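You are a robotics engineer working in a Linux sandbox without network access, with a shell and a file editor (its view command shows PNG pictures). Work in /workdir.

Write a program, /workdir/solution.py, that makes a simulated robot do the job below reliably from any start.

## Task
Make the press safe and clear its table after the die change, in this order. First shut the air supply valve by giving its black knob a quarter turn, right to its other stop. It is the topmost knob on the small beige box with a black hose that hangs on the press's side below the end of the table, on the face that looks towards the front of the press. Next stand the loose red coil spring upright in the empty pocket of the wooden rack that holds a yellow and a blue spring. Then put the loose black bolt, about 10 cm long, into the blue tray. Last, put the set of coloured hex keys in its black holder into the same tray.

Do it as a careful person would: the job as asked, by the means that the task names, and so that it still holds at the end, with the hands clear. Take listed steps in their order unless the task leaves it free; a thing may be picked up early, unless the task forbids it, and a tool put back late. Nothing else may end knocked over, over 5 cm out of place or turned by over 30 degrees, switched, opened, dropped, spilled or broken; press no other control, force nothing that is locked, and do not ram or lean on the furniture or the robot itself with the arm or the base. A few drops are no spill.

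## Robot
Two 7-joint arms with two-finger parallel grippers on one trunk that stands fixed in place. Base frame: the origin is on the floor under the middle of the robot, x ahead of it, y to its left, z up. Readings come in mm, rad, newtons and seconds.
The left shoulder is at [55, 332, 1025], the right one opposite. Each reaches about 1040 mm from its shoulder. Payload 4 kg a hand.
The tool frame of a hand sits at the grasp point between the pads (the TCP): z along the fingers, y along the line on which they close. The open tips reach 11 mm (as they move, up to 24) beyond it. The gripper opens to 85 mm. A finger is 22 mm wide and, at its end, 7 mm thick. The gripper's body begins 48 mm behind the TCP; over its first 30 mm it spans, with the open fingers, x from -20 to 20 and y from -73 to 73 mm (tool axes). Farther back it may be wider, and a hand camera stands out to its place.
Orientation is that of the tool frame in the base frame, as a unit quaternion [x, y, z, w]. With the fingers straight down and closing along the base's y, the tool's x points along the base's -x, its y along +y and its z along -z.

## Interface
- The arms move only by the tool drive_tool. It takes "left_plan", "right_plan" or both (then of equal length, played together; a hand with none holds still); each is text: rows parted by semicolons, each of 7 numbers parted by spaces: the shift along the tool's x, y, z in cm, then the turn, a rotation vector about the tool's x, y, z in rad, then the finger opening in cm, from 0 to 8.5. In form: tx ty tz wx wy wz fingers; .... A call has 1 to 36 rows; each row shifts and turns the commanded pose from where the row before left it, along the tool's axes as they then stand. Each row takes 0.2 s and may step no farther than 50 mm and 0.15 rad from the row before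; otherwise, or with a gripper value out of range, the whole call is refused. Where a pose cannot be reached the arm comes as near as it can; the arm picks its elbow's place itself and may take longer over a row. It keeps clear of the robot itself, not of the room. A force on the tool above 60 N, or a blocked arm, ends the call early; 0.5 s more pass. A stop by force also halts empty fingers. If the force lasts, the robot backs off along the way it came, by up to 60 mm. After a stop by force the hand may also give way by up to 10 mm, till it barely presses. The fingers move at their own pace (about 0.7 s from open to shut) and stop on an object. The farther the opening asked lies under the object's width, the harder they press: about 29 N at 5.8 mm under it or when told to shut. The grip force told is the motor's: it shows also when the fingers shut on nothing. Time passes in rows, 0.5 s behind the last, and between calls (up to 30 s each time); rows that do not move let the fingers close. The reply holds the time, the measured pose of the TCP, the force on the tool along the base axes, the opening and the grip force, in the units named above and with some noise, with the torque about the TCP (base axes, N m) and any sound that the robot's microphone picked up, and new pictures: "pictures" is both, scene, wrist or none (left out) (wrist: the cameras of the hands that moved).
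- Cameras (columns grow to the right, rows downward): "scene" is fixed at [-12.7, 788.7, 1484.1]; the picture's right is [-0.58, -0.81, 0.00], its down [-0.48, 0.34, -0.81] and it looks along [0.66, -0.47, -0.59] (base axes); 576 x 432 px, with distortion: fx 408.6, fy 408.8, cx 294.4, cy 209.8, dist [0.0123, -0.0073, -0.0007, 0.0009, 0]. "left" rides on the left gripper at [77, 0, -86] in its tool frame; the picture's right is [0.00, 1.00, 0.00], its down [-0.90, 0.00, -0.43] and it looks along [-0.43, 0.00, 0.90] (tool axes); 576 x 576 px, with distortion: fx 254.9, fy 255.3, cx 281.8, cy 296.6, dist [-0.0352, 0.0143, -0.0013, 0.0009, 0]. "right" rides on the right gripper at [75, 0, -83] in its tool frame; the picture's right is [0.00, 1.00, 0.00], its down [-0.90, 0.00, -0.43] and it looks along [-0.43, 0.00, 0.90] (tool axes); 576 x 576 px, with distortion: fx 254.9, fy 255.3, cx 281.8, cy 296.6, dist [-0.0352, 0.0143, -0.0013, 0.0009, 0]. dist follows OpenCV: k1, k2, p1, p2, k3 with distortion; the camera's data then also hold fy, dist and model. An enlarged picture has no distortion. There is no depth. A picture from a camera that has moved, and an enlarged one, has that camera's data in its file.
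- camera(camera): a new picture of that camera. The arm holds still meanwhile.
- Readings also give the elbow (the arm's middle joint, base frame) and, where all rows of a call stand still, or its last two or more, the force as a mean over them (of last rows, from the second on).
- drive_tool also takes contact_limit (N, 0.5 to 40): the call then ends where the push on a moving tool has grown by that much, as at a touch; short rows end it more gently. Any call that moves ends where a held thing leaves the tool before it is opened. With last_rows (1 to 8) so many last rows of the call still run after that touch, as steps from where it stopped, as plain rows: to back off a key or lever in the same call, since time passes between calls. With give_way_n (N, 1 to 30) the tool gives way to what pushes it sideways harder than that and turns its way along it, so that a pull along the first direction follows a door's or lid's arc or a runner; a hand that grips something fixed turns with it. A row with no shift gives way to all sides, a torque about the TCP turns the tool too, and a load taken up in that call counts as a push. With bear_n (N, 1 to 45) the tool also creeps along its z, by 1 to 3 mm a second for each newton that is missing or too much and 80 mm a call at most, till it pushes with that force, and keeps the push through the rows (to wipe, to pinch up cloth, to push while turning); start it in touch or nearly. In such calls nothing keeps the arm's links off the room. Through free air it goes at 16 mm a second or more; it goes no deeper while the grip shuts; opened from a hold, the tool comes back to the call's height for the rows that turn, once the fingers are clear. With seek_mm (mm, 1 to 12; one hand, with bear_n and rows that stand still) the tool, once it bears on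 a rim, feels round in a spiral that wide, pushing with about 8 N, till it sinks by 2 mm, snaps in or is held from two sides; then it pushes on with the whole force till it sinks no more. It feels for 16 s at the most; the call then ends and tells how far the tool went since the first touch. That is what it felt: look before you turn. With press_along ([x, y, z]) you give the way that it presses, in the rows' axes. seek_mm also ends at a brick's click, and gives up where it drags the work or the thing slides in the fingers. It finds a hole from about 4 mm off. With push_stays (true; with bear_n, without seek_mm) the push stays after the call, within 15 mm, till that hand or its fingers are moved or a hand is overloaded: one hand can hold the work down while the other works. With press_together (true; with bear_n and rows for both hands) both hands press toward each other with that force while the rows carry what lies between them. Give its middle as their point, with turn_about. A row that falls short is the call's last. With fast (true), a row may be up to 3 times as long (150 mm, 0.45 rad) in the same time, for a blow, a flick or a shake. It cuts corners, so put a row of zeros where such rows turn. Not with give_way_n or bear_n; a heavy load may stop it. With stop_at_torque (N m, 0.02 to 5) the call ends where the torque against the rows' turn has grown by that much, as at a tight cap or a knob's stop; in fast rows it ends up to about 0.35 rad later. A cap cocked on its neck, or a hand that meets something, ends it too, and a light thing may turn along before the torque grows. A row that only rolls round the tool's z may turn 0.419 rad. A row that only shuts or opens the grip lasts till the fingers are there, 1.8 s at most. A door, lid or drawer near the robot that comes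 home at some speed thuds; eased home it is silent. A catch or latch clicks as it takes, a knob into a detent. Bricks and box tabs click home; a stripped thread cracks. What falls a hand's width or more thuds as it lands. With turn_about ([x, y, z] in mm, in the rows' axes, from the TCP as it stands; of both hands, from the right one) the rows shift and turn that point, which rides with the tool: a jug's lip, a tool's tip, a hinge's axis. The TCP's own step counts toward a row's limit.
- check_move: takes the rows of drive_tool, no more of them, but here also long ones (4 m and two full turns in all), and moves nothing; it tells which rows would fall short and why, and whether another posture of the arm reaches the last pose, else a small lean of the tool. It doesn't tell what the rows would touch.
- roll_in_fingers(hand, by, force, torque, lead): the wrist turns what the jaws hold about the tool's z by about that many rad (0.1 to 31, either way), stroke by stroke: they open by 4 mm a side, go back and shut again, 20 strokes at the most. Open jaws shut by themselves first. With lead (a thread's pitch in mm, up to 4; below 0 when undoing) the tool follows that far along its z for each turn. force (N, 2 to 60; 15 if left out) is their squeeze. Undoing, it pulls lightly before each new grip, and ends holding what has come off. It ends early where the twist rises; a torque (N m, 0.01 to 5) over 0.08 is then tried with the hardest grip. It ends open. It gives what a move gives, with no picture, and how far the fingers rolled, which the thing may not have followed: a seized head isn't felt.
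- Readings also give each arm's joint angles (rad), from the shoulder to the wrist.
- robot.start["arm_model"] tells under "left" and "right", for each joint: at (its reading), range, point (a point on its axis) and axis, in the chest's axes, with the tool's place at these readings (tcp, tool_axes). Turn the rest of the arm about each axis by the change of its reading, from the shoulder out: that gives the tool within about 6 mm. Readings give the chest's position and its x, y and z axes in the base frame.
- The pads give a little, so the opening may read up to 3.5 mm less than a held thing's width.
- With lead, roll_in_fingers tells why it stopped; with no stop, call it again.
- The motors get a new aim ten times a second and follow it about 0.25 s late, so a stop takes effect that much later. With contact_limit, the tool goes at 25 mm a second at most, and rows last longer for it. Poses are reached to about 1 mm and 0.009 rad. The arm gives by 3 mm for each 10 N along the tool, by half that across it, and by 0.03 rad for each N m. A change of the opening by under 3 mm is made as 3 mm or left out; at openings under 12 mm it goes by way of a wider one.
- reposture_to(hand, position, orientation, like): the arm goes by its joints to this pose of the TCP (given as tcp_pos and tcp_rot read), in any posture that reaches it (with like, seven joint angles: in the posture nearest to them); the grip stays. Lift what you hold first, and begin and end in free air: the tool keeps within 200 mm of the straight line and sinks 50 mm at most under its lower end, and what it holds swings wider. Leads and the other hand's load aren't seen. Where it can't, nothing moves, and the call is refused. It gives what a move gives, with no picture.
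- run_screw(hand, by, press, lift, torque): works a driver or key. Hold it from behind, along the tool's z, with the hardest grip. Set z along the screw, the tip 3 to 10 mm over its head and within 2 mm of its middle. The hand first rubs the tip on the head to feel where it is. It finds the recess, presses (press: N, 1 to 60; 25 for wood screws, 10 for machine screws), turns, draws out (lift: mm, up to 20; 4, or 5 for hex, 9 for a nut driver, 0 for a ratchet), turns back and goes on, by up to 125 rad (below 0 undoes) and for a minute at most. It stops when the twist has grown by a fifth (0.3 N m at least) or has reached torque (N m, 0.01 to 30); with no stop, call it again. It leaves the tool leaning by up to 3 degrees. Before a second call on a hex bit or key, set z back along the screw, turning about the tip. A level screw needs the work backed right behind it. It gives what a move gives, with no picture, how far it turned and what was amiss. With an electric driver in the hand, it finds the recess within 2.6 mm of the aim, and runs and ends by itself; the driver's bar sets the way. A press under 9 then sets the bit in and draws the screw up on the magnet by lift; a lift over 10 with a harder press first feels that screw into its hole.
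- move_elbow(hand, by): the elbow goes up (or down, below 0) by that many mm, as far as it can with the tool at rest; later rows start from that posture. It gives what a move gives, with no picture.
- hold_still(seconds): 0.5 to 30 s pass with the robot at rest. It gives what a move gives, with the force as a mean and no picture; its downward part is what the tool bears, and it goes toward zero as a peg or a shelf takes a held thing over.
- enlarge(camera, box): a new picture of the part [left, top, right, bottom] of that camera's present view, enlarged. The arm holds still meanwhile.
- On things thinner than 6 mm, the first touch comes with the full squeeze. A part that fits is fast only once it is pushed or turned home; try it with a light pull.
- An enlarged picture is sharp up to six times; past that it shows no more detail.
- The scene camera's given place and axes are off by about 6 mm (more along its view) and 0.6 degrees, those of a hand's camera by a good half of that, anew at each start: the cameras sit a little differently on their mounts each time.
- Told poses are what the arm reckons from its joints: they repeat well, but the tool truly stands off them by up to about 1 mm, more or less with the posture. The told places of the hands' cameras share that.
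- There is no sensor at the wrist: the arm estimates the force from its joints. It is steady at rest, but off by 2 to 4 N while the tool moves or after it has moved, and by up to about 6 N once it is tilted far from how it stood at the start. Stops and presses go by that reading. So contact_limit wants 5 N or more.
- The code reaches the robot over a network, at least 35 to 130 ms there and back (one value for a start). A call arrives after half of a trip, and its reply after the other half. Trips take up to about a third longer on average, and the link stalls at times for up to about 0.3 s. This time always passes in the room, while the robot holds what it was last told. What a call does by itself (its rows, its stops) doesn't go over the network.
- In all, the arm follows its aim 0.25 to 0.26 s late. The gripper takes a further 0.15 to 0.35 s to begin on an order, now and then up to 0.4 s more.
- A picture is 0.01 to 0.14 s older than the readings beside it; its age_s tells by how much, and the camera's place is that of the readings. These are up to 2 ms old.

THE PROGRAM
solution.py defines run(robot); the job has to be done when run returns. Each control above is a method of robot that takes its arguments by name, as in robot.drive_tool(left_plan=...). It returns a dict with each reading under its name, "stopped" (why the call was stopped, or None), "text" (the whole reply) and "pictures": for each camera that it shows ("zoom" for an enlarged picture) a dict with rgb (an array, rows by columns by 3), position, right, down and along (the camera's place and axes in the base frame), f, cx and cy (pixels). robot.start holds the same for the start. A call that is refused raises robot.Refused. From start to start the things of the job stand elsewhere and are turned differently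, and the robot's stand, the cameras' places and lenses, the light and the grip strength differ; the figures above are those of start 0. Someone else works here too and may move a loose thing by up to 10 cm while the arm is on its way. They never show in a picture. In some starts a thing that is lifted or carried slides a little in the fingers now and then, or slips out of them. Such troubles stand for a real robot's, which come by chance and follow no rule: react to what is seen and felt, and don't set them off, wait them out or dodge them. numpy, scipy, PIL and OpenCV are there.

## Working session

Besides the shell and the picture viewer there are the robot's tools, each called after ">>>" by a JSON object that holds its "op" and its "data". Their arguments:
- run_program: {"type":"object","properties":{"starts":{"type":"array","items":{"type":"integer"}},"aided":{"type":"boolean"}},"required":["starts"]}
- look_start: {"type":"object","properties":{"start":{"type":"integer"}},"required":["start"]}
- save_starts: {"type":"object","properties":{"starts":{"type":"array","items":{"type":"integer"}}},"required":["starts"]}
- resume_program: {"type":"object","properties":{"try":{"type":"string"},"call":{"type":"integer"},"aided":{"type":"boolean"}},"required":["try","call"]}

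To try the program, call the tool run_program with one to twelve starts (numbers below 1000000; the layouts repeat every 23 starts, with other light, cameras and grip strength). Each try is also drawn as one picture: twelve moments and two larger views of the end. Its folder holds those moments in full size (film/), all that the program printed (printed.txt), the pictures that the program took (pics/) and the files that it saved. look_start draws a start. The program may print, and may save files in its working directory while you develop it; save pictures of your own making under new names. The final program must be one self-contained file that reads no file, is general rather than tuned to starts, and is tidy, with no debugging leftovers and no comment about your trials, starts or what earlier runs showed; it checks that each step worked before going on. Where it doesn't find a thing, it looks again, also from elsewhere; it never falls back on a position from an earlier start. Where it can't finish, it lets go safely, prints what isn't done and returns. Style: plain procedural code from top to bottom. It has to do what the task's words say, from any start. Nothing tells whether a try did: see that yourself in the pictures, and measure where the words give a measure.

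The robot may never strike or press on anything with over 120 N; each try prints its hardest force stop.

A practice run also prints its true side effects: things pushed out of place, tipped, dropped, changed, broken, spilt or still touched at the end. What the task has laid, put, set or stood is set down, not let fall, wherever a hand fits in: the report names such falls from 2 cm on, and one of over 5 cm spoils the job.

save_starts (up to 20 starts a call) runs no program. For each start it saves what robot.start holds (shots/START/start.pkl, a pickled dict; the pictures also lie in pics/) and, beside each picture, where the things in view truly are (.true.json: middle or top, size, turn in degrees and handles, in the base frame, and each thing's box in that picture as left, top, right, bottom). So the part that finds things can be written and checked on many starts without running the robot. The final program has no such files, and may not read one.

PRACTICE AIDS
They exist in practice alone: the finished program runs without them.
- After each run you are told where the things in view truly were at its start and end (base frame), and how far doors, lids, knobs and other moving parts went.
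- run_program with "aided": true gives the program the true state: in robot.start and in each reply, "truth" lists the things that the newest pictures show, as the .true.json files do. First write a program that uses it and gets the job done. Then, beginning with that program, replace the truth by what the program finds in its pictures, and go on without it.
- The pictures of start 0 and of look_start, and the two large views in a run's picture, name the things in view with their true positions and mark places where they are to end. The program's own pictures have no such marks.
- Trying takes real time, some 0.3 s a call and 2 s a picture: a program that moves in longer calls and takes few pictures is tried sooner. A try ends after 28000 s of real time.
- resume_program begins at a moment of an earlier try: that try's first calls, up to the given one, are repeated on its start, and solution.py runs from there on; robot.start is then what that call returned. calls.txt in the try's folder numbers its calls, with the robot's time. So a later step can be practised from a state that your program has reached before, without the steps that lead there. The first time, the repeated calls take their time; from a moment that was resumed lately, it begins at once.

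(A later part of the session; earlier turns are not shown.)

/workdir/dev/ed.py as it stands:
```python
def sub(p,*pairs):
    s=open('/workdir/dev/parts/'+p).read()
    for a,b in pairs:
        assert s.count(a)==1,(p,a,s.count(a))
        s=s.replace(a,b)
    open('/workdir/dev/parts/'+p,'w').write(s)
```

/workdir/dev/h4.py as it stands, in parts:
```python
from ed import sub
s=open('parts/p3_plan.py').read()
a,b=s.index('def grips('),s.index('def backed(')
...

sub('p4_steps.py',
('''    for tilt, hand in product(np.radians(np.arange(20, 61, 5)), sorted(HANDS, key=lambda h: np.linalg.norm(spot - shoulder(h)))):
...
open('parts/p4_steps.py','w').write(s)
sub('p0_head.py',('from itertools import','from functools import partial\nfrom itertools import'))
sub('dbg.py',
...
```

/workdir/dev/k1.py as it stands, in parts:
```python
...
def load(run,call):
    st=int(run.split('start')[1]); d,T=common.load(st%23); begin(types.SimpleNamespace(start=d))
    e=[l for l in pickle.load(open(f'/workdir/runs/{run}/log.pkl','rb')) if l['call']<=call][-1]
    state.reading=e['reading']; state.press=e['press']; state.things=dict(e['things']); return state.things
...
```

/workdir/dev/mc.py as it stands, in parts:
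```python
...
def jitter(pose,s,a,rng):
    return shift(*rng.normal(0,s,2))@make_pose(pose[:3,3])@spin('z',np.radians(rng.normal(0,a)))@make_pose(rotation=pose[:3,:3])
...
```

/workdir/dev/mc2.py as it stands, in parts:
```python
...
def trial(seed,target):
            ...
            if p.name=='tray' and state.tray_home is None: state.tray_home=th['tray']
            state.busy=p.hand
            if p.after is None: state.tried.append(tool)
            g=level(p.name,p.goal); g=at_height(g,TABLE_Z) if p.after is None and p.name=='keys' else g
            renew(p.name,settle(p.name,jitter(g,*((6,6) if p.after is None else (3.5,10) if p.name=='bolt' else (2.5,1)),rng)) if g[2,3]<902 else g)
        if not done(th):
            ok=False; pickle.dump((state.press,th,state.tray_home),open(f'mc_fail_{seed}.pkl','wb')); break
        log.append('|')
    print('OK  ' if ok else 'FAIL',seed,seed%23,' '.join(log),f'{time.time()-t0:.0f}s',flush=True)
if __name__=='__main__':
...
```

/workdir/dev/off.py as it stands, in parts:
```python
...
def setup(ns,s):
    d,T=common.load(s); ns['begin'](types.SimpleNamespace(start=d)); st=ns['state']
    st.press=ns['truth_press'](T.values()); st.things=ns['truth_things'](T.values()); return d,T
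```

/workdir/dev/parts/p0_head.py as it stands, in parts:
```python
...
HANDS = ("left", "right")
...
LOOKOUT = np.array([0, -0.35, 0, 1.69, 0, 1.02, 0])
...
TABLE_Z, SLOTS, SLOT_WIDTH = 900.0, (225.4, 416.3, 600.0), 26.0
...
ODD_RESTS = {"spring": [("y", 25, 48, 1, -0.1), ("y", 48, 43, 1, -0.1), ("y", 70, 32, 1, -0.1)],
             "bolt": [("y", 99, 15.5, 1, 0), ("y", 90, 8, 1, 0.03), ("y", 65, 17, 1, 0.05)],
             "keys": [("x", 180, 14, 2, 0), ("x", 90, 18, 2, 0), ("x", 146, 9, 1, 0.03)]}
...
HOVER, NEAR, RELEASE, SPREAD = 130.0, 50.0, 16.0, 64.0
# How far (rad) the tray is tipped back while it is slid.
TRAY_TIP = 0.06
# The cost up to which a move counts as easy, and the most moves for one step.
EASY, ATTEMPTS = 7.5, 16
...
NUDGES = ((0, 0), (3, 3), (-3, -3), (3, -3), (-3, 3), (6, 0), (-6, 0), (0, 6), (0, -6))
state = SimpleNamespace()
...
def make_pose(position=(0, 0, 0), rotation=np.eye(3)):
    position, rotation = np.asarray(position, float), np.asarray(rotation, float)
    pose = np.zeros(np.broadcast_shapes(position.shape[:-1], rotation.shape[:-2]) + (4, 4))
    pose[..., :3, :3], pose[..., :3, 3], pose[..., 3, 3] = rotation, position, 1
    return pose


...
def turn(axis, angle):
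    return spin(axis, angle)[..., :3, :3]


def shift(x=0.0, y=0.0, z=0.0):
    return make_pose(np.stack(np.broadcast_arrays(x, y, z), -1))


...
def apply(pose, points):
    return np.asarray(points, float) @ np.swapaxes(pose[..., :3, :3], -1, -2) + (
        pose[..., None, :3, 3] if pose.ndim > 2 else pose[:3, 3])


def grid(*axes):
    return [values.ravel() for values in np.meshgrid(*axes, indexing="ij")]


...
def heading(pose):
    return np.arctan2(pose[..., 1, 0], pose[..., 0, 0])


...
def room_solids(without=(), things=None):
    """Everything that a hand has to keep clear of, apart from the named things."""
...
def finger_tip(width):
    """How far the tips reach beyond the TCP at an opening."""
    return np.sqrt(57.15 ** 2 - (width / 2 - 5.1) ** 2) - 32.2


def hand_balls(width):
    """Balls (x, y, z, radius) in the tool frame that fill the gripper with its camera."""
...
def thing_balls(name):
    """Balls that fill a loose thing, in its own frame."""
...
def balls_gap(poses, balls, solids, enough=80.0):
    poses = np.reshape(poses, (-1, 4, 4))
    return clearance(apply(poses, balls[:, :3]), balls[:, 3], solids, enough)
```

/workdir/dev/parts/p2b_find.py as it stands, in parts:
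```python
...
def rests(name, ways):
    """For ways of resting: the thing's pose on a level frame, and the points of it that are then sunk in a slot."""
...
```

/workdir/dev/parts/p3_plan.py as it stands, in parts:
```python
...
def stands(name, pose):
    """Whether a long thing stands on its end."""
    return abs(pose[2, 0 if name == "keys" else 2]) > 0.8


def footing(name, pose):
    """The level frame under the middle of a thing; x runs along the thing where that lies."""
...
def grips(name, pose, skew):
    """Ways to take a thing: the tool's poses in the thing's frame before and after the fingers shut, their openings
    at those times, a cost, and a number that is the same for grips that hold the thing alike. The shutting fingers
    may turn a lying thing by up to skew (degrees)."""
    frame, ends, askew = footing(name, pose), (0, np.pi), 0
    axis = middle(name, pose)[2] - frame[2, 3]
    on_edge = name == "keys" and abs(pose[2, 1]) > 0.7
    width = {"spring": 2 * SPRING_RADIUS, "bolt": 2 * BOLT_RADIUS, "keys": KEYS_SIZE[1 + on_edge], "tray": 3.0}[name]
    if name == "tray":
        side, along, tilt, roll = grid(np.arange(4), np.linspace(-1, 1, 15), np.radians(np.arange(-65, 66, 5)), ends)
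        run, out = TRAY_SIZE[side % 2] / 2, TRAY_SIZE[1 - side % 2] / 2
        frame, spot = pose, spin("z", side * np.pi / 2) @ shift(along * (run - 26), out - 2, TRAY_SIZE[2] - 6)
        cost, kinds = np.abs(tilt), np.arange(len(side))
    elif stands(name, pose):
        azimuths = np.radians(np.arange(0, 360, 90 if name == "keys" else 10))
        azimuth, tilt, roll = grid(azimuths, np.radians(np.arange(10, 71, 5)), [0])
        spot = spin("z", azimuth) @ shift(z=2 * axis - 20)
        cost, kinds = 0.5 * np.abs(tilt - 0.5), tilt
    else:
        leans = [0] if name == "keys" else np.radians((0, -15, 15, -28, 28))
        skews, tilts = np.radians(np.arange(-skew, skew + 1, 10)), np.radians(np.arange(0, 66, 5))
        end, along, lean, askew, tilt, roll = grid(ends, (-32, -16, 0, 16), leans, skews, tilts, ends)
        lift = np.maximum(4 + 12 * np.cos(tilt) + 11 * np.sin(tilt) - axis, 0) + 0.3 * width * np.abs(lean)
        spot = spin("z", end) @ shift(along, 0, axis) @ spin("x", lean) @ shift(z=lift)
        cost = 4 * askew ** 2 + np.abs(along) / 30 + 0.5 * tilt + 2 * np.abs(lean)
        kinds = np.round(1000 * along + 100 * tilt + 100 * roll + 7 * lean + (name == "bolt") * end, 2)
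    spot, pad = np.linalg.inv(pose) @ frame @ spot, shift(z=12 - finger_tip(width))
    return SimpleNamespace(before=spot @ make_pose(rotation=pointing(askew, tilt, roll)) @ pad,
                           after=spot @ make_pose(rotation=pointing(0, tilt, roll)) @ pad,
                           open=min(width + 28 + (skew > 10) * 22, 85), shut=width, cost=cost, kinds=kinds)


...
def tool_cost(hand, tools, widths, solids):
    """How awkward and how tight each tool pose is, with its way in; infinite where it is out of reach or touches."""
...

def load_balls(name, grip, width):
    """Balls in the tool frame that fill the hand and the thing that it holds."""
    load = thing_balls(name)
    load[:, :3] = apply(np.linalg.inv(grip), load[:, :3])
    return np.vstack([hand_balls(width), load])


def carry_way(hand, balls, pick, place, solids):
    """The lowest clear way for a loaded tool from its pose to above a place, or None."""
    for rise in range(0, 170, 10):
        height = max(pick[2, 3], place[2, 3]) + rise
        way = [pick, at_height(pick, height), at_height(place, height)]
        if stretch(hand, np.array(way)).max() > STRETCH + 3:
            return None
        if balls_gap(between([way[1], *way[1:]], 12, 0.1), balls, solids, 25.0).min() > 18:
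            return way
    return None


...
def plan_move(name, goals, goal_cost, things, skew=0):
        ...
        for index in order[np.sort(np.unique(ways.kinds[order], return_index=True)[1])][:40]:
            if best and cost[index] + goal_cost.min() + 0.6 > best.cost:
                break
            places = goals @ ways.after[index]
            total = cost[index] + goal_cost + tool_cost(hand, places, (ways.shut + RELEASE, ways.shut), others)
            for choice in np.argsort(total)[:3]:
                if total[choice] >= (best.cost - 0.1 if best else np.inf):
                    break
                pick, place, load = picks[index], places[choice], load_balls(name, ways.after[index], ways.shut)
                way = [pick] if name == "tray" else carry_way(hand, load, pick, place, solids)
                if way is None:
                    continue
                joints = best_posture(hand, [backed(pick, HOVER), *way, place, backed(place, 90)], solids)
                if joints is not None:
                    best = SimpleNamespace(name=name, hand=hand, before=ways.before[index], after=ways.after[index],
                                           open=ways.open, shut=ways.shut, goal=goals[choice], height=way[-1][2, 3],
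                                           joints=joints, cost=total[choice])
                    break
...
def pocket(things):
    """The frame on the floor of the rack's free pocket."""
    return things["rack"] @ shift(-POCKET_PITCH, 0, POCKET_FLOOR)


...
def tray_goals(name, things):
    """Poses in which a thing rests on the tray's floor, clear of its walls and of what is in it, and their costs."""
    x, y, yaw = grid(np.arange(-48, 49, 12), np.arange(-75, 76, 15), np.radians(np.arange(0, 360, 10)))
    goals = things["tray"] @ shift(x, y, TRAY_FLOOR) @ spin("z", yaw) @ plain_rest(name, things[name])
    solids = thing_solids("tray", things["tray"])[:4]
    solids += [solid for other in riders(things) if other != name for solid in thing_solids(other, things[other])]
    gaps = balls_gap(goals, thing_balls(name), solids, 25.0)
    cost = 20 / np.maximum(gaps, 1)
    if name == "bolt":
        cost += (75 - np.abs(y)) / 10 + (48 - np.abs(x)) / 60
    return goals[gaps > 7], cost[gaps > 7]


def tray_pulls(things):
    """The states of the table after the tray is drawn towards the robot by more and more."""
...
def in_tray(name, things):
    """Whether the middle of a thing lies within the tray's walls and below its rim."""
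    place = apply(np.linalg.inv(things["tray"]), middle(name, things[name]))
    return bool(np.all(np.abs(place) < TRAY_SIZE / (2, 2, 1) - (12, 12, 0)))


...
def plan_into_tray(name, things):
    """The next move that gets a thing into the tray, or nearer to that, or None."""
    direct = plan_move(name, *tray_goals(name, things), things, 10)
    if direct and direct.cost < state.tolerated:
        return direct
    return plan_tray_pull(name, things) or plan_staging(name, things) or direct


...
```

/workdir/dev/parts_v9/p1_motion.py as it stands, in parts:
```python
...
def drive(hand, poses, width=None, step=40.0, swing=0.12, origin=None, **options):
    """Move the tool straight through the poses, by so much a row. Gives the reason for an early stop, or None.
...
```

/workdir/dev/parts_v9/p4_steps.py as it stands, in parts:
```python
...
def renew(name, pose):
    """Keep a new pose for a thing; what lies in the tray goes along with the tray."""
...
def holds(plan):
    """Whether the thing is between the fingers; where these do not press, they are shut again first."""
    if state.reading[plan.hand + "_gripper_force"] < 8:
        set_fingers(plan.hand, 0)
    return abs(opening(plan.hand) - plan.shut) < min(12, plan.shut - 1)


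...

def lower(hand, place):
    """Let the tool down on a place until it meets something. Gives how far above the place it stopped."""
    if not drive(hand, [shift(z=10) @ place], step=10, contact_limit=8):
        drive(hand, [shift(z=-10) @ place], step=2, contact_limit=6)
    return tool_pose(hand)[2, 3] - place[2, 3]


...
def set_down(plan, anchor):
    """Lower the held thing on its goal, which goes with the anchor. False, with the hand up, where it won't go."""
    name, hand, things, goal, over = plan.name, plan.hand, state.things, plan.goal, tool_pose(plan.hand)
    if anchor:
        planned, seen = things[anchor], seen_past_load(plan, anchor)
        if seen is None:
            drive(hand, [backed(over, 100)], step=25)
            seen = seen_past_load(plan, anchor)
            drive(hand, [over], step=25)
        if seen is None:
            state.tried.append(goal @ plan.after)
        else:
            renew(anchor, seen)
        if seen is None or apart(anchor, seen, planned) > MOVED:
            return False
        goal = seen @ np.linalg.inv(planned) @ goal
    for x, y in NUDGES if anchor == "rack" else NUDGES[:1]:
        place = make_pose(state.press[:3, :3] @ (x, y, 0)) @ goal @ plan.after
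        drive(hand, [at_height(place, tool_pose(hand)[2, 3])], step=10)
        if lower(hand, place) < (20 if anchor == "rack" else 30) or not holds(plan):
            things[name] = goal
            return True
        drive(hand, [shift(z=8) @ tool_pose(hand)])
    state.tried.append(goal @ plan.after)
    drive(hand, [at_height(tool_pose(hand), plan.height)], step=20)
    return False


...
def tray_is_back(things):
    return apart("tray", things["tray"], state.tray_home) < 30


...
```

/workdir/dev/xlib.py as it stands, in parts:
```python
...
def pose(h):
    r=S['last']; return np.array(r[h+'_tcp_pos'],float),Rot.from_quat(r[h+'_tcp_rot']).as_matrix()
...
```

```bash
cd /workdir/dev; python - <<'EOF'
import pickle,glob,collections,numpy as np
C=collections.defaultdict(list)
for f in sorted(glob.glob('/workdir/runs/06*/log.pkl')):
    L=pickle.load(open(f,'rb'))
    for e in L:
        h=list(e['pictures'])[0]
        if e.get('tag','').endswith(' over') and h!='scene':
            n=e['tag'].split()[0]; full={'keys':'hex key set','bolt':'short slot bolt','spring':'die spring'}.get(n)
            p=np.array(e['reading'][h+'_tcp_pos'])
            for t in e.get('truth') or []:
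                if t['name']==full and np.linalg.norm(t['centre']-p)<70: C[n].append(round(t['foot_top_z'][0]-900))
for n,v in C.items(): print(n,sorted(v))
EOF
grep -h -B3 -A1 "left the tool" ../runs/0[3-7]*/debug.txt | grep -v locate | cut -c1-130 | head -120
```

```text
spring [99, 99, 100, 100, 102, 102, 102, 102, 103, 110, 110, 111, 111, 112, 112, 112, 112, 113, 122, 123, 130, 131, 133]
bolt [92, 92, 93, 93, 93, 93, 93, 93, 94, 94, 94, 94, 94, 94, 94, 95, 95, 95, 95, 95, 96, 99, 99]
keys [83, 93, 93, 93, 93, 94, 94, 94, 94, 94, 95, 95, 103, 114, 118, 122, 123, 123, 123, 124, 124, 124, 124, 125]
  [79] 199.8 drive r [ 729.2 -109.1  986.4] w44.4 g0.0 F[0.3, -0.5, 0.9]  
  [80] 201.2 drive r [ 729.1 -108.9  986.3] w16.1 g24.7 F[0.3, -0.2, 0.6]  
  [81] 202.6 drive r [ 729.5 -109.2 1072.5] w0.0 g18.2 F[0.9, 0.5, -0.6] stopped in row 5 (right hand): the held thing left the to
  [82] 204.0 drive r [ 691.3 -127.  1152.9] w0.0 g17.9 F[0.4, 0.8, 0.4]  
--
  [117] 298.3 drive r [ 728.1 -109.5  986.6] w44.4 g0.1 F[-0.3, 0.9, -0.2]  
  [118] 300.2 drive r [ 727.9 -109.1  987. ] w16.1 g24.6 F[-0.4, 1.4, -0.7]  
  [119] 301.8 drive r [ 727.3 -109.7 1083.3] w0.0 g18.7 F[-1.0, 0.9, 1.1] stopped in row 5 (right hand): the held thing left the t
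  [120] 303.1 drive r [ 688.1 -124.9 1162.9] w0.0 g18.9 F[0.2, -0.1, -0.2]  
--
  [80] 190.5 drive l [762.3 -42.2 988.3] w44.5 g0.1 F[-2.1, 0.8, 2.1]  
  [81] 192.4 drive l [762.9 -41.3 988.3] w16.0 g24.9 F[-1.9, 1.3, 1.6]  
  [82] 193.8 drive l [ 762.4  -42.2 1065.3] w0.0 g20.2 F[-1.4, 0.7, 1.5] stopped in row 5 (left hand): the held thing left the too
  [83] 195.2 drive l [ 729.9  -22.2 1146.1] w0.0 g20.1 F[-1.4, 1.3, 1.1]  
--
  [56] 151.4 drive r [ 720.3 -318.4  977.8] w67.2 g0.0 F[1.9, 1.0, 0.6]  
  [57] 153.1 drive r [ 720.9 -318.1  978.2] w38.8 g31.3 F[1.6, 0.3, 0.0]  
  [58] 154.6 drive r [ 720.4 -318.2 1061.9] w16.8 g1.8 F[-0.4, -0.6, 0.1] stopped in row 5 (right hand): the held thing left the t
  [59] 155.3 drive r [ 720.5 -318.2 1061.7] w0.0 g22.8 F[-0.3, -0.5, 0.0]  
--
  [57] 144.5 drive r [ 662.6 -343.7  979.2] w67.3 g0.1 F[-0.4, -0.5, 1.6]  
  [58] 146.6 drive r [ 662.4 -343.5  979.4] w36.5 g39.7 F[-0.7, -0.3, 1.1]  
  [59] 148.2 drive r [ 661.8 -343.8 1084.3] w19.7 g1.5 F[-1.5, 2.0, -1.0] stopped in row 6 (right hand): the held thing left the t
  [60] 149.0 drive r [ 661.7 -343.8 1084.2] w0.0 g32.1 F[-1.7, 1.5, -1.5]  
--
  [72] 169.2 drive r [ 656.5 -347.7  979.9] w67.3 g0.0 F[0.4, 0.4, 1.6]  
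  [73] 171.1 drive r [ 656.6 -348.   980.1] w36.0 g40.0 F[1.3, 0.0, 2.1]  
  [74] 172.4 drive r [ 655.9 -348.  1051.3] w18.0 g1.7 F[-0.3, 1.4, -1.3] stopped in row 4 (right hand): the held thing left the t
  [75] 173.2 drive r [ 655.9 -348.  1051.4] w0.0 g32.3 F[-0.5, 1.3, -1.1]  
--
  [174] 369.1 drive r [ 754.8 -223.4  929.1] w63.9 g0.0 F[-0.2, 0.5, 0.2]  
  [175] 371.0 drive r [ 754.8 -223.5  929.3] w36.0 g43.5 F[-0.2, 1.2, 0.8]  
  [176] 372.6 drive r [ 754.3 -224.  1022.6] w36.0 g43.5 F[1.1, 1.4, -2.5]  
  [177] 374.1 drive r [ 787.9 -105.  1022.4] w0.0 g30.0 F[0.7, -0.3, 0.7] stopped in row 5 (right hand): the held thing left the t
  [178] 375.5 drive r [ 756.9 -109.5 1106.4] w0.0 g35.5 F[0.5, 0.2, 0.6]  
--
  [136] 307.0 drive r [ 881.2 -227.3  930.2] w64.0 g0.0 F[-0.3, -1.1, 0.9]  
  [137] 308.4 drive r [ 882.5 -228.1  930.2] w36.0 g35.3 F[3.8, -1.7, 1.0]  
  [138] 310.2 drive r [ 881.2 -227.9 1023.2] w0.0 g21.5 F[1.8, 0.5, 0.5] stopped in row 5 (right hand): the held thing left the to
  [139] 311.7 drive r [ 863.5 -240.8 1087. ] w0.0 g22.1 F[1.1, 0.3, 1.0]  
--
  [96] 188.9 drive l [758.1 285.  929.9] w64.4 g0.1 F[0.0, -0.7, -0.5]  
  [97] 190.8 drive l [758.3 284.3 930.1] w36.0 g33.9 F[1.6, -1.3, -0.7]  
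  [98] 192.3 drive l [ 759.   283.9 1021.6] w0.0 g27.3 F[-0.1, -1.4, -1.0] stopped in row 6 (left hand): the held thing left the t
  [99] 194.3 drive l [ 748.8  270.6 1092. ] w0.0 g27.7 F[-0.4, -0.7, -1.6]  
--
  [94] picture keys back 50 keys [ 837. -270.  914.] 80
  [95] 199.6 drive r [ 832.9 -277.1  929. ] w85.3 g0.1 F[1.7, -0.1, -0.7]  
  [96] 201.1 drive r [ 832.9 -276.5  927.4] w35.9 g26.8 F[1.2, -1.2, -0.4] stopped in row 1 (right hand): the held thing left the 
  [97] 202.1 drive r [ 832.6 -276.9  949.7] w35.9 g27.2 F[2.3, 1.1, -2.1]  
--
  [137] 276.5 drive r [ 787.6 -265.5  930.3] w64.5 g0.1 F[2.1, 1.4, 1.6]  
  [138] 278.2 drive r [ 787.3 -265.5  929.8] w35.9 g27.0 F[1.3, 0.6, -0.1]  
  [139] 279.5 drive r [ 787.3 -265.2 1012.8] w0.0 g22.4 F[1.3, 1.9, 0.2] stopped in row 5 (right hand): the held thing left the to
  [140] 280.9 drive r [ 763.2 -265.5 1099.2] w0.0 g22.0 F[0.0, 1.3, -0.2]  
--
  [151] 303.7 drive r [ 791.8 -267.6  930.1] w64.5 g0.0 F[0.4, 1.4, 0.5]  
  [152] 305.5 drive r [ 791.7 -267.6  930.4] w35.9 g27.0 F[1.2, 2.0, 0.3]  
  [153] 307.0 drive r [ 791.6 -266.9 1005.9] w14.0 g2.0 F[0.0, 0.7, -0.3] stopped in row 5 (right hand): the held thing left the t
  [154] 307.7 drive r [ 791.5 -266.7 1005.9] w0.0 g21.9 F[0.1, 0.8, -0.1]  
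--
  [79] 176.7 drive r [ 711.8 -187.   987.2] w44.5 g0.1 F[2.3, 0.3, 0.7]  
  [80] 178.1 drive r [ 711.6 -187.   986.8] w15.6 g41.6 F[2.0, 0.2, 0.9]  
  [81] 179.5 drive r [ 711.6 -187.8 1073.4] w0.0 g29.4 F[0.2, 1.0, -0.1] stopped in row 5 (right hand): the held thing left the to
  [82] 180.9 drive r [ 670.3 -194.8 1152.8] w0.0 g30.1 F[-0.2, 0.1, -0.1]  
--
  [116] 274.9 drive r [ 899.7 -282.5  926.7] w64.4 g0.1 F[1.9, 1.4, 1.4]  
  [117] 276.6 drive r [ 899.7 -283.   928.9] w36.1 g24.6 F[0.0, -0.2, 6.0]  
  [118] 278.1 drive r [ 899.7 -283.   948.7] w36.1 g24.5 F[0.7, 1.9, 0.7]  
  [119] 280.4 drive r [ 739.1 -306.8  950.9] w0.0 g19.7 F[1.4, -1.0, 3.0] stopped in row 6 (right hand): the held thing left the t
  [120] 282.6 drive r [ 702.2 -313.8 1028.8] w0.0 g20.0 F[-1.5, 0.8, 2.3]  
--
  [79] 627.2 drive r [ 735.3 -270.   929. ] w64.3 g0.1 F[-0.3, 0.3, -0.9]  
  [80] 629.1 drive r [ 735.4 -269.3  929.5] w36.0 g24.6 F[-0.5, 0.4, -0.4]  
  [81] 630.6 drive r [ 734.9 -269.7 1022.8] w36.0 g24.7 F[-0.2, 0.0, -3.1]  
  [82] 632.0 drive r [ 771.1 -179.2 1024.6] w0.0 g1.8 F[-0.6, 0.8, 0.2] stopped in row 4 (right hand): the held thing left the too
  [83] 632.8 drive r [ 770.8 -179.3 1024.4] w0.0 g19.0 F[-1.0, 0.8, 0.2]  
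--
  [109] 314.5 drive l [ 937.7 -143.6  923.4] w84.6 g0.0 F[0.5, 2.9, 1.0]  
  [110] 316.1 drive l [ 938.2 -143.4  925.3] w35.9 g44.3 F[2.6, 2.2, 3.0]  
  [111] 316.9 drive l [ 936.4 -142.4  927. ] w35.9 g43.7 F[1.1, 2.6, -2.7]  
  [112] 319.0 drive l [ 804.  -183.6  951.8] w0.0 g35.8 F[0.7, 2.2, -0.2] stopped in row 5 (left hand): the held thing left the to
  [113] 320.6 drive l [ 759.6 -162.6 1026.7] w0.0 g35.6 F[0.6, 1.8, 1.0]  
--
  [177] 490.9 drive r [ 734.5 -169.7  929.4] w64.4 g0.1 F[-1.0, 0.5, 0.1]  
  [178] 492.9 drive r [ 734.8 -169.4  929.3] w35.9 g43.4 F[-1.0, -0.4, 1.4]  
  [179] 494.5 drive r [ 734.8 -169.8 1023.5] w0.0 g31.7 F[0.2, -0.5, 1.2] stopped in row 5 (right hand): the held thing left the t
  [180] 495.9 drive r [ 711.7 -175.9 1109.4] w0.0 g31.5 F[1.5, 1.1, -0.4]  
--
  [191] 525.1 drive r [ 737.2 -189.2  929.4] w64.4 g0.1 F[-1.2, -0.7, 0.1]  
  [192] 526.5 drive r [ 737.  -189.   929.7] w35.9 g43.6 F[-0.8, -0.7, 0.1]  
  [193] 528.1 drive r [ 735.9 -189.3 1023.9] w0.0 g27.7 F[-0.1, -0.2, 0.6] stopped in row 5 (right hand): the held thing left the 
  [194] 530.3 drive r [ 713.6 -192.7 1111. ] w0.0 g34.7 F[-1.4, 1.8, -0.3]  
--
  [98] picture keys back 50 keys [1033. -410.  914.] -157
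  [99] 304.5 drive r [1022.8 -409.   927.1] w85.3 g0.0 F[-0.3, 1.3, 1.6]  
  [100] 306.2 drive r [1022.7 -408.1  926.9] w36.0 g23.9 F[1.0, 0.3, 1.9] stopped in row 1 (right hand): the held thing left the t
  [101] 307.8 drive r [1021.8 -407.8  996.9] w36.0 g28.9 F[-0.1, 1.6, 1.1]  
  [102] 310.1 drive r [ 825.  -342.4 1011.5] w0.0 g23.3 F[1.2, -0.6, 1.0] stopped in row 8 (right hand): the held thing left the t
  [103] 311.5 drive r [ 782.8 -340.7 1091.4] w0.0 g24.0 F[0.5, -0.9, 0.3]  
--
  [100] picture keys back 50 keys [1054. -427.  914.] -36
  [101] 270.1 drive r [1030.  -413.9  924.9] w85.3 g0.1 F[-1.7, -1.1, -2.8]  
  [102] 272.0 drive r [1029.6 -413.8  924. ] w36.0 g41.6 F[-0.8, -1.4, -1.7] stopped in row 1 (right hand): the held thing left th
  [103] 273.6 drive r [1029.3 -412.9 1026.5] w36.0 g41.9 F[-0.5, -1.9, -1.0]  
--
  [55] 140.9 drive r [ 721.9 -317.3  979.5] w67.2 g0.0 F[0.7, 0.2, -1.7]  
  [56] 142.8 drive r [ 721.9 -317.1  980. ] w38.9 g42.6 F[0.8, 0.3, -1.4]  
  [57] 144.1 drive r [ 722.3 -316.7 1049.2] w23.3 g2.0 F[-0.2, 1.0, -1.9] stopped in row 5 (right hand): the held thing left the t
  [58] 144.9 drive r [ 722.4 -316.9 1049.5] w0.0 g31.4 F[-0.7, 0.4, -2.0]  
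--
  [59] 136.5 drive r [ 661.  -343.8  979.2] w67.3 g0.2 F[0.1, -2.3, -1.0]  
  [60] 137.9 drive r [ 661.1 -343.9  979.5] w36.0 g23.9 F[0.2, -2.4, -1.0]  
  [61] 139.3 drive r [ 660.7 -343.7 1059.9] w0.0 g17.6 F[0.1, -1.6, -2.3] stopped in row 5 (right hand): the held thing left the t
  [62] 140.7 drive r [ 637.3 -343.6 1147.5] w0.0 g17.5 F[-0.1, -1.8, -2.2]  
--
  [194] 497.7 drive r [ 772.4 -329.4  928.9] w63.9 g0.0 F[-0.9, -2.8, -1.9]  
  [195] 499.4 drive r [ 772.3 -329.4  928.7] w36.0 g24.0 F[-1.6, -2.6, -1.5]  
  [196] 500.8 drive r [ 772.4 -329.6 1011.7] w25.7 g0.1 F[-0.8, -1.5, -2.6] stopped in row 5 (right hand): the held thing left the
  [197] 501.6 drive r [ 772.5 -329.7 1011.8] w0.0 g19.7 F[-0.4, -0.6, -4.3]  
```

```bash
cd /workdir/dev; cat off.py | head -30; cat > mc3.py <<'EOF'
from mc import *
def trial(seed):
    rng=np.random.default_rng(seed); off.setup(ns,seed%23)
    for h in HANDS: state.reading[h+'_joint angles']=LOOKOUT
    M=shift(*rng.uniform(-4,4,2)); state.press=M@state.press
    th=state.things={k:M@v for k,v in state.things.items()}; th['spring']=pocket(th)
    lie=list(rests('bolt',ODD_RESTS['bolt']))[0].pose
    for _ in range(200):
        p=make_pose(th['bolt'][:3,3]+np.r_[rng.normal(0,30,2),0],turn('z',rng.uniform(0,2*np.pi)))@lie; q=apply(np.linalg.inv(state.press),p[:3,3])
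        if balls_gap(p,thing_balls('bolt'),room_solids(('bolt','table')))[0]>3 and 55<q[0] and q[1]<165 and np.abs(q[0]-SLOTS).min()>15: break
    th['bolt']=p; log=[]; t0=time.time()
    for attempt in range(10):
        if in_tray('bolt',th): break
        state.tolerated=EASY+attempt/2
        p=plan_into_tray('bolt',th)
        if not p: log.append('NONE'); break
        tool=th[p.name]@p.before
        s=f"/s{(p.after@shift(z=finger_tip(16)-12))[2,3]-50:.0f}/h{p.height-900:.0f}" if p.after is not None and p.name=='bolt' else ''
        log.append(f"{'D' if p.after is None else ''}{p.name}/{p.hand[0]}/c{p.cost:.0f}/t{np.degrees(np.arccos(-tool[2,2])):.0f}{s}")
        state.busy=p.hand
        if p.after is None: state.tried.append(tool)
        renew(p.name,jitter(p.goal,*((6,6) if p.after is None else (2.5,2)),rng))
    print('OK  ' if in_tray('bolt',th) else 'FAIL',seed,seed%23,' '.join(log),f'{time.time()-t0:.0f}s',flush=True)
if __name__=='__main__':
    for seed in (range(int(sys.argv[1]),int(sys.argv[2])) if ',' not in sys.argv[1] else map(int,sys.argv[1].strip(',').split(','))): trial(seed)
EOF
nohup python mc3.py 0 92 > m_old.txt 2>&1 &
sleep 15
python - <<'EOF'
from ed import sub
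sub('p3_plan.py',
('''        skews, tilts = np.radians(np.arange(-skew, skew + 1, 10)), np.radians(np.arange(0, 66, 5))
        end, along, lean, askew, tilt, roll = grid(ends, (-32, -16, 0, 16), leans, skews, tilts, ends)
''','''        alongs = (-16, -8, 0, 8, 16) if name == "bolt" else (-32, -16, 0, 16)
        skews, tilts = np.radians(np.arange(-skew, skew + 1, 10)), np.radians(np.arange(0, 66, 5))
        end, along, lean, askew, tilt, roll = grid(ends, alongs, leans, skews, tilts, ends)
'''),
('''        cost = 4 * askew ** 2 + np.abs(along) / 30 + 0.5 * tilt + 2 * np.abs(lean)
''','''        off_head = (name == "bolt") * along * np.cos(end)
        cost = 4 * askew ** 2 + np.abs(along) / 30 + off_head / 10 + 0.5 * tilt + 2 * np.abs(lean)
'''),
('''def load_balls(name, grip, width):
    """Balls in the tool frame that fill the hand and the thing that it holds."""
    load = thing_balls(name)
    load[:, :3] = apply(np.linalg.inv(grip), load[:, :3])
    return np.vstack([hand_balls(width), load])
''','''def load_balls(name, pose, grip, width):
    """Balls in the tool frame that fill the hand and a thing taken from a pose. A bolt that is taken lying gets room
    to swing head down about the pads."""
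    load, pad = thing_balls(name), np.array([0, 0, finger_tip(width) - 12])
    load[:, :3] = apply(np.linalg.inv(grip), load[:, :3])
    swing = [(*pad, np.linalg.norm(load[:, :3] - pad, axis=1)[-9:].max())] * (name == "bolt" and not stands(name, pose))
    return np.vstack([hand_balls(width), load, *swing])
'''),
('''solids, 25.0).min() > 18:
            return way''','''solids, 30.0).min() > 25:
            return way'''),
('''                pick, place, load = picks[index], places[choice], load_balls(name, ways.after[index], ways.shut)
''','''                pick, place = picks[index], places[choice]
                load = load_balls(name, things[name], ways.after[index], ways.shut)
'''))
sub('p4_steps.py',
('''def lower(hand, place):
    """Let the tool down on a place until it meets something. Gives how far above the place it stopped."""
    if not drive(hand, [shift(z=10) @ place], step=10, contact_limit=8):
''','''def lower(hand, place, force=20):
    """Let the tool down on a place until it meets something. Gives how far above the place it stopped.
    Till near the place it pushes with up to a force, which turns back a load that has swung in the fingers."""
    if not drive(hand, [shift(z=10) @ place], step=10, contact_limit=force):
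'''),
('''    for x, y in NUDGES if anchor == "rack" else NUDGES[:1]:
''','''    nudges, force, short = (NUDGES, 8, 20) if anchor == "rack" else (NUDGES[:1], 20, 30)
    for x, y in nudges:
'''),
('''        if lower(hand, place) < (20 if anchor == "rack" else 30) or not holds(plan):
''','''        if lower(hand, place, force) < short or not holds(plan):
'''))
EOF
timeout 540 python mc3.py 0 92 > m_new.txt 2>&1; paste -d'\n' <(cut -c1-200 m_old.txt) <(cut -c1-200 m_new.txt) | head -70; wc -l m_old.txt m_new.txt
```

```text
import sys,pickle,time,types
sys.path.insert(0,'/workdir/dev')
import common
def build(*parts):
    ns={}
    src=''.join(open(f'/workdir/dev/parts/{p}.py').read() for p in parts)
    exec(compile(src,'sol','exec'),ns); return ns
def setup(ns,s):
    d,T=common.load(s); ns['begin'](types.SimpleNamespace(start=d)); st=ns['state']
    st.press=ns['truth_press'](T.values()); st.things=ns['truth_things'](T.values()); return d,T
OK   0 0 bolt/l/c5/t5/s-0/h50 bolt/l/c4/t10/s-0/h50 bolt/l/c4/t10/s-0/h50 bolt/l/c9/t25/s-1/h125 191s
OK   0 0 bolt/l/c4/t10/s-8/h80 bolt/l/c4/t15/s-8/h81 bolt/l/c8/t15/s-8/h155 113s
OK   1 1 bolt/l/c4/t35/s-1/h51 bolt/l/c4/t40/s-1/h50 bolt/l/c4/t40/s-1/h50 bolt/l/c4/t40/s-1/h50 tray/l/c4/t50 bolt/r/c9/t15/s-0/h125 290s
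OK   1 1 bolt/l/c4/t35/s-9/h81 bolt/l/c4/t40/s-9/h80 bolt/l/c4/t45/s-9/h79 tray/l/c4/t50 bolt/r/c9/t20/s-8/h155 249s

OK   2 2 bolt/r/c4/t15/s-8/h81 bolt/r/c4/t15/s-8/h81 tray/r/c4/t60 bolt/r/c8/t30/s-9/h155 124s
  2 m_old.txt
  3 m_new.txt
  5 total
```

```bash
cd /workdir/dev; pkill -f mc3.py; python - <<'EOF'
from ed import sub
sub('p3_plan.py',('''        cost += (75 - np.abs(y)) / 10 + (48 - np.abs(x)) / 60
''','''        cost += (75 - np.abs(y)) / (10 if stands(name, things[name]) else 40) + (48 - np.abs(x)) / 60
'''))
EOF
timeout 500 python -m cProfile -s cumtime mc3.py 1,2 2>&1 | head -40 | cut -c1-170
```

```text
OK   1 1 tray/l/c4/t50 bolt/l/c6/t30/s-9/h155 26s
OK   2 2 tray/l/c4/t50 bolt/r/c4/t15/s-8/h131 tray/r/c3/t40 bolt/r/c6/t30/s-9/h155 47s
         15471688 function calls (15453135 primitive calls) in 73.479 seconds

   Ordered by: cumulative time

   ncalls  tottime  percall  cumtime  percall filename:lineno(function)
    530/1    0.010    0.000   73.482   73.482 {built-in method builtins.exec}
        1    0.002    0.002   73.482   73.482 mc3.py:1(<module>)
        2    0.001    0.001   72.276   36.138 mc3.py:2(trial)
        6    0.001    0.000   72.250   12.042 sol:1227(plan_into_tray)
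       19    0.224    0.012   69.639    3.665 sol:1045(plan_move)
     1281    0.455    0.000   63.897    0.050 sol:992(tool_cost)
     8216    0.123    0.000   62.845    0.008 sol:277(balls_gap)
     8227    5.804    0.001   61.398    0.007 sol:223(clearance)
   493648   40.075    0.000   50.941    0.000 sol:215(distance)
        4    0.001    0.000   40.609   10.152 sol:1134(plan_tray_pull)
       38    0.022    0.001   17.418    0.458 sol:1009(pick_costs)
   497102    2.977    0.000   10.821    0.000 numeric.py:1482(moveaxis)
   994204    4.277    0.000    6.521    0.000 numeric.py:1420(normalize_axis_tuple)
        1    0.000    0.000    5.084    5.084 sol:1214(plan_staging)
     7760    1.074    0.000    4.486    0.001 sol:239(hand_balls)
       82    0.014    0.000    4.004    0.049 sol:1028(carry_way)
   332982    3.714    0.000    3.714    0.000 {method 'reduce' of 'numpy.ufunc' objects}
       72    0.007    0.000    2.839    0.039 __init__.py:1(<module>)
        1    0.003    0.003    2.104    2.104 sol:1118(staging_goals)
    22687    0.729    0.000    2.007    0.000 _linalg.py:2623(norm)
       11    0.002    0.000    1.863    0.169 sol:396(best_posture)
   247703    0.291    0.000    1.679    0.000 {method 'min' of 'numpy.ndarray' objects}
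      191    0.196    0.001    1.679    0.009 sol:313(converge)
       11    0.002    0.000    1.659    0.151 sol:358(follow)
    31455    0.931    0.000    1.650    0.000 function_base.py:26(linspace)
   247703    0.161    0.000    1.388    0.000 _methods.py:45(_amin)
    11831    1.311    0.000    1.387    0.000 sol:131(apply)
    650/1    0.007    0.000    1.205    1.205 <frozen importlib._bootstrap>:1349(_find_and_load)
    648/1    0.005    0.000    1.205    1.205 <frozen importlib._bootstrap>:1304(_find_and_load_unlocked)
    621/1    0.004    0.000    1.204    1.204 <frozen importlib._bootstrap>:911(_load_unlocked)
    508/1    0.003    0.000    1.204    1.204 <frozen importlib._bootstrap_external>:1017(exec_module)
   1532/3    0.003    0.000    1.204    0.401 <frozen importlib._bootstrap>:480(_call_with_frames_removed)
        1    0.000    0.000    1.202    1.202 mc.py:1(<module>)
```

```bash
cd /workdir/dev; python - <<'EOF'
from ed import sub
s=open('parts/p3_plan.py').read()
a=s.index('def load_balls'); b=s.index('def carry_way')
sub('p3_plan.py',(s[a:b],'''def load_balls(name, pose, grip, width):
    """Balls in the tool frame that fill the hand and a thing that it has taken from a pose.
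    A bolt that was lying gets room to swing head down about the pads."""
    load, held = thing_balls(name), np.linalg.inv(grip)
    load[:, :3] = apply(held, load[:, :3])
    if name == "bolt" and not stands(name, pose):
        pads = (0, 0, finger_tip(width) - PAD)
        load = np.vstack([load, (*pads, np.linalg.norm(held[:3, 3] - pads) + 5)])
    return np.vstack([hand_balls(width), load])


'''),
('shift(z=12 - finger_tip(width))','shift(z=PAD - finger_tip(width))'),
('np.maximum(4 + 12 * np.cos(tilt)','np.maximum(4 + PAD * np.cos(tilt)'),
('''    at those times, a cost, and a number that is the same for grips that hold the thing alike. The shutting fingers
    may turn a lying thing by up to skew (degrees)."""''','''    at those times, a cost, and a number that is the same for grips that hold the thing alike. The shutting fingers
    may turn a lying thing by up to skew (degrees). A lying bolt is best held near its heavy head."""'''))
sub('p0_head.py',('''# How far (rad) the tray is tipped back while it is slid.
TRAY_TIP = 0.06
''','''# How far behind their tips the fingers hold a thing, and how far (rad) the tray is tipped back while it is slid.
PAD, TRAY_TIP = 12.0, 0.06
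'''))
s=open('mc3.py').read()
s=s.replace("""    for attempt in range(10):
        if in_tray('bolt',th): break
        state.tolerated=EASY+attempt/2
        p=plan_into_tray('bolt',th)
""","""    ok=True
    for done,choose in [(partial(in_tray,n),partial(plan_into_tray,n)) for n in ('bolt','keys')]+[(lambda t:state.tray_home is None or tray_is_back(t),plan_tray_back)]:
      state.tried=[]
      if not ok: break
      for attempt in range(10):
        ok=done(th)
        if ok: log.append('|'); break
        state.tolerated=EASY+attempt/2
        p=choose(th)
        if p and p.name=='tray' and state.tray_home is None: state.tray_home=th['tray']
""").replace("'OK  ' if in_tray('bolt',th)","'OK  ' if ok")
open('mc3.py','w').write(s)
EOF
nohup python mc3.py 0 46 > m_a.txt 2>&1 &
nohup python mc3.py 46 92 > m_b.txt 2>&1 &
sleep 570; cat m_a.txt m_b.txt | cut -c1-220
```

```text
OK   0 0 bolt/l/c7/t10/s-8/h164 | keys/l/c8/t55 keys/l/c6/t20 | | 12s
FAIL 1 1 tray/l/c4/t50 bolt/l/c6/t40/s-9/h164 | Dkeys/r/c5/t48 keys/l/c5/t55 keys/l/c4/t45 keys/l/c4/t40 keys/l/c4/t40 keys/l/c4/t40 keys/l/c4/t40 keys/l/c4/t40 keys/l/c4/t35 keys/l/c4/t40 169s
OK   2 2 bolt/r/c4/t15/s-8/h91 tray/r/c4/t50 bolt/r/c7/t35/s-9/h165 | Dkeys/r/c9/t56 keys/r/c7/t60 keys/r/c5/t35 | tray/r/c4/t55 | 70s
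OK   3 3 bolt/r/c4/t0/s-8/h89 tray/r/c4/t40 bolt/r/c8/t20/s7/h175 | keys/r/c4/t45 keys/r/c5/t20 | tray/r/c4/t50 | 85s
FAIL 4 4 bolt/r/c5/t16/s-0/h100 bolt/r/c5/t10/s-0/h100 tray/r/c3/t50 bolt/r/c8/t25/s7/h175 | keys/r/c4/t40 keys/r/c4/t15 keys/r/c4/t15 keys/r/c4/t15 keys/r/c4/t15 keys/r/c4/t15 keys/r/c4/t15 keys/r/c4/t15 keys/r/c4/t15 k
OK   5 5 bolt/l/c4/t0/s-8/h89 tray/l/c3/t15 bolt/l/c8/t20/s7/h175 | Dkeys/l/c5/t44 keys/l/c5/t50 keys/l/c6/t25 | tray/l/c3/t40 | 95s
OK   46 0 tray/l/c4/t0 bolt/l/c7/t10/s-0/h174 | keys/l/c7/t55 keys/l/c6/t10 | tray/l/c4/t50 | 23s
FAIL 47 1 tray/l/c4/t50 bolt/r/c7/t35/s-1/h175 | Dkeys/r/c5/t48 keys/l/c5/t50 keys/l/c4/t45 keys/l/c4/t40 keys/l/c4/t40 keys/l/c4/t40 keys/l/c4/t40 keys/l/c4/t40 keys/l/c4/t45 keys/l/c4/t40 113s
OK   48 2 bolt/r/c4/t30/s-9/h91 tray/r/c4/t50 bolt/r/c7/t35/s-9/h165 | Dkeys/r/c9/t60 keys/r/c7/t60 keys/r/c5/t35 | tray/r/c4/t55 | 52s
OK   49 3 tray/l/c4/t35 bolt/r/c7/t30/s-9/h165 | keys/r/c4/t50 keys/r/c5/t35 | tray/r/c4/t50 | 50s
FAIL 50 4 bolt/l/c5/t50/s-1/h98 tray/l/c4/t50 bolt/l/c8/t45/s-9/h163 | keys/r/c4/t40 keys/r/c4/t15 keys/r/c4/t15 keys/r/c4/t15 keys/r/c4/t15 keys/r/c4/t15 keys/r/c4/t15 keys/r/c4/t15 keys/r/c4/t15 keys/r/c4/t10 206s
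```

```bash
cd /workdir/dev; pkill -f mc3.py; python - <<'EOF'
s=open('mc3.py').read()
s=s.replace("      if not ok: break\n","      if not ok: break\n      pickle.dump((state.press,th,state.tray_home),open(f'/tmp/mc3_{seed}.pkl','wb')) if choose is not plan_tray_back else 0\n")
s=s.replace("for attempt in range(10):\n        ok","for attempt in range(int(os.environ.get('N',7))):\n        ok")
open('mc3.py','w').write(s)
EOF
(N=5 python mc3.py 1,47 & N=5 python mc3.py 4,50; wait); cat > z1.py <<'EOF'
from mc import *
for seed in map(int,sys.argv[1].split(',')):
    off.setup(ns,seed%23)
    for h in HANDS: state.reading[h+'_joint angles']=LOOKOUT
    state.press,th,state.tray_home=pickle.load(open(f'/tmp/mc3_{seed}.pkl','rb')); state.things=th
    q=np.linalg.inv(th['tray'])@footing('bolt',th['bolt'])
    print(seed,'tray',th['tray'][:2,3].round(),np.degrees(heading(th['tray'])).round(),'bolt in tray',q[:2,3].round(),np.degrees(heading(q)).round(), 'press x',apply(np.linalg.inv(state.press),th['tray'][:3,3]).round())
    for t in [th,*list(tray_pulls(th))[-3:]]:
        g,c=tray_goals('keys',t); w=grips('keys',t['keys'],10); others=room_solids(('keys','table'),t); best=[]
        for h in HANDS:
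            ks=np.unique(w.kinds,return_index=True)[1]
            best.append(min((tool_cost(h,g@w.after[k],(52,36),others)+c).min() for k in ks) if len(g) else None)
        print('   goals',len(g),np.round(best,1) if len(g) else '')
EOF
python z1.py 1,47,4,50
```

```text
FAIL 4 4 bolt/r/c5/t16/s-0/h100 bolt/r/c5/t10/s-0/h100 tray/r/c3/t50 bolt/r/c8/t25/s7/h175 | keys/r/c4/t40 keys/r/c4/t15 keys/r/c4/t15 keys/r/c4/t15 keys/r/c4/t15 93s
FAIL 1 1 tray/l/c4/t50 bolt/l/c6/t40/s-9/h164 | Dkeys/r/c5/t48 keys/l/c5/t55 keys/l/c4/t45 keys/l/c4/t40 keys/l/c4/t40 95s
FAIL 47 1 tray/l/c4/t50 bolt/r/c7/t35/s-1/h175 | Dkeys/r/c5/t48 keys/l/c5/t50 keys/l/c4/t45 keys/l/c4/t40 keys/l/c4/t40 71s
FAIL 50 4 bolt/l/c5/t50/s-1/h98 tray/l/c4/t50 bolt/l/c8/t45/s-9/h163 | keys/r/c4/t40 keys/r/c4/t15 keys/r/c4/t15 keys/r/c4/t15 keys/r/c4/t15 104s
1 tray [862.  78.] -78.0 bolt in tray [12. 31.] -110.0 press x [236. 125. 900.]
   goals 20 [inf inf]
   goals 22 [inf inf]
   goals 22 [inf inf]
   goals 20 [inf inf]
47 tray [809.  79.] -77.0 bolt in tray [ -7. -25.] -77.0 press x [181. 127. 900.]
   goals 22 [inf inf]
   goals 22 [inf inf]
   goals 22 [inf inf]
   goals 22 [inf inf]
4 tray [751.  44.] 105.0 bolt in tray [ 9. 27.] -52.0 press x [121.  94. 900.]
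   goals 52 [inf 5.9]
50 tray [864.  28.] 106.0 bolt in tray [-13.  16.] 80.0 press x [235.  75. 900.]
   goals 28 [inf inf]
   goals 28 [inf inf]
   goals 28 [inf inf]
   goals 28 [inf inf]
```

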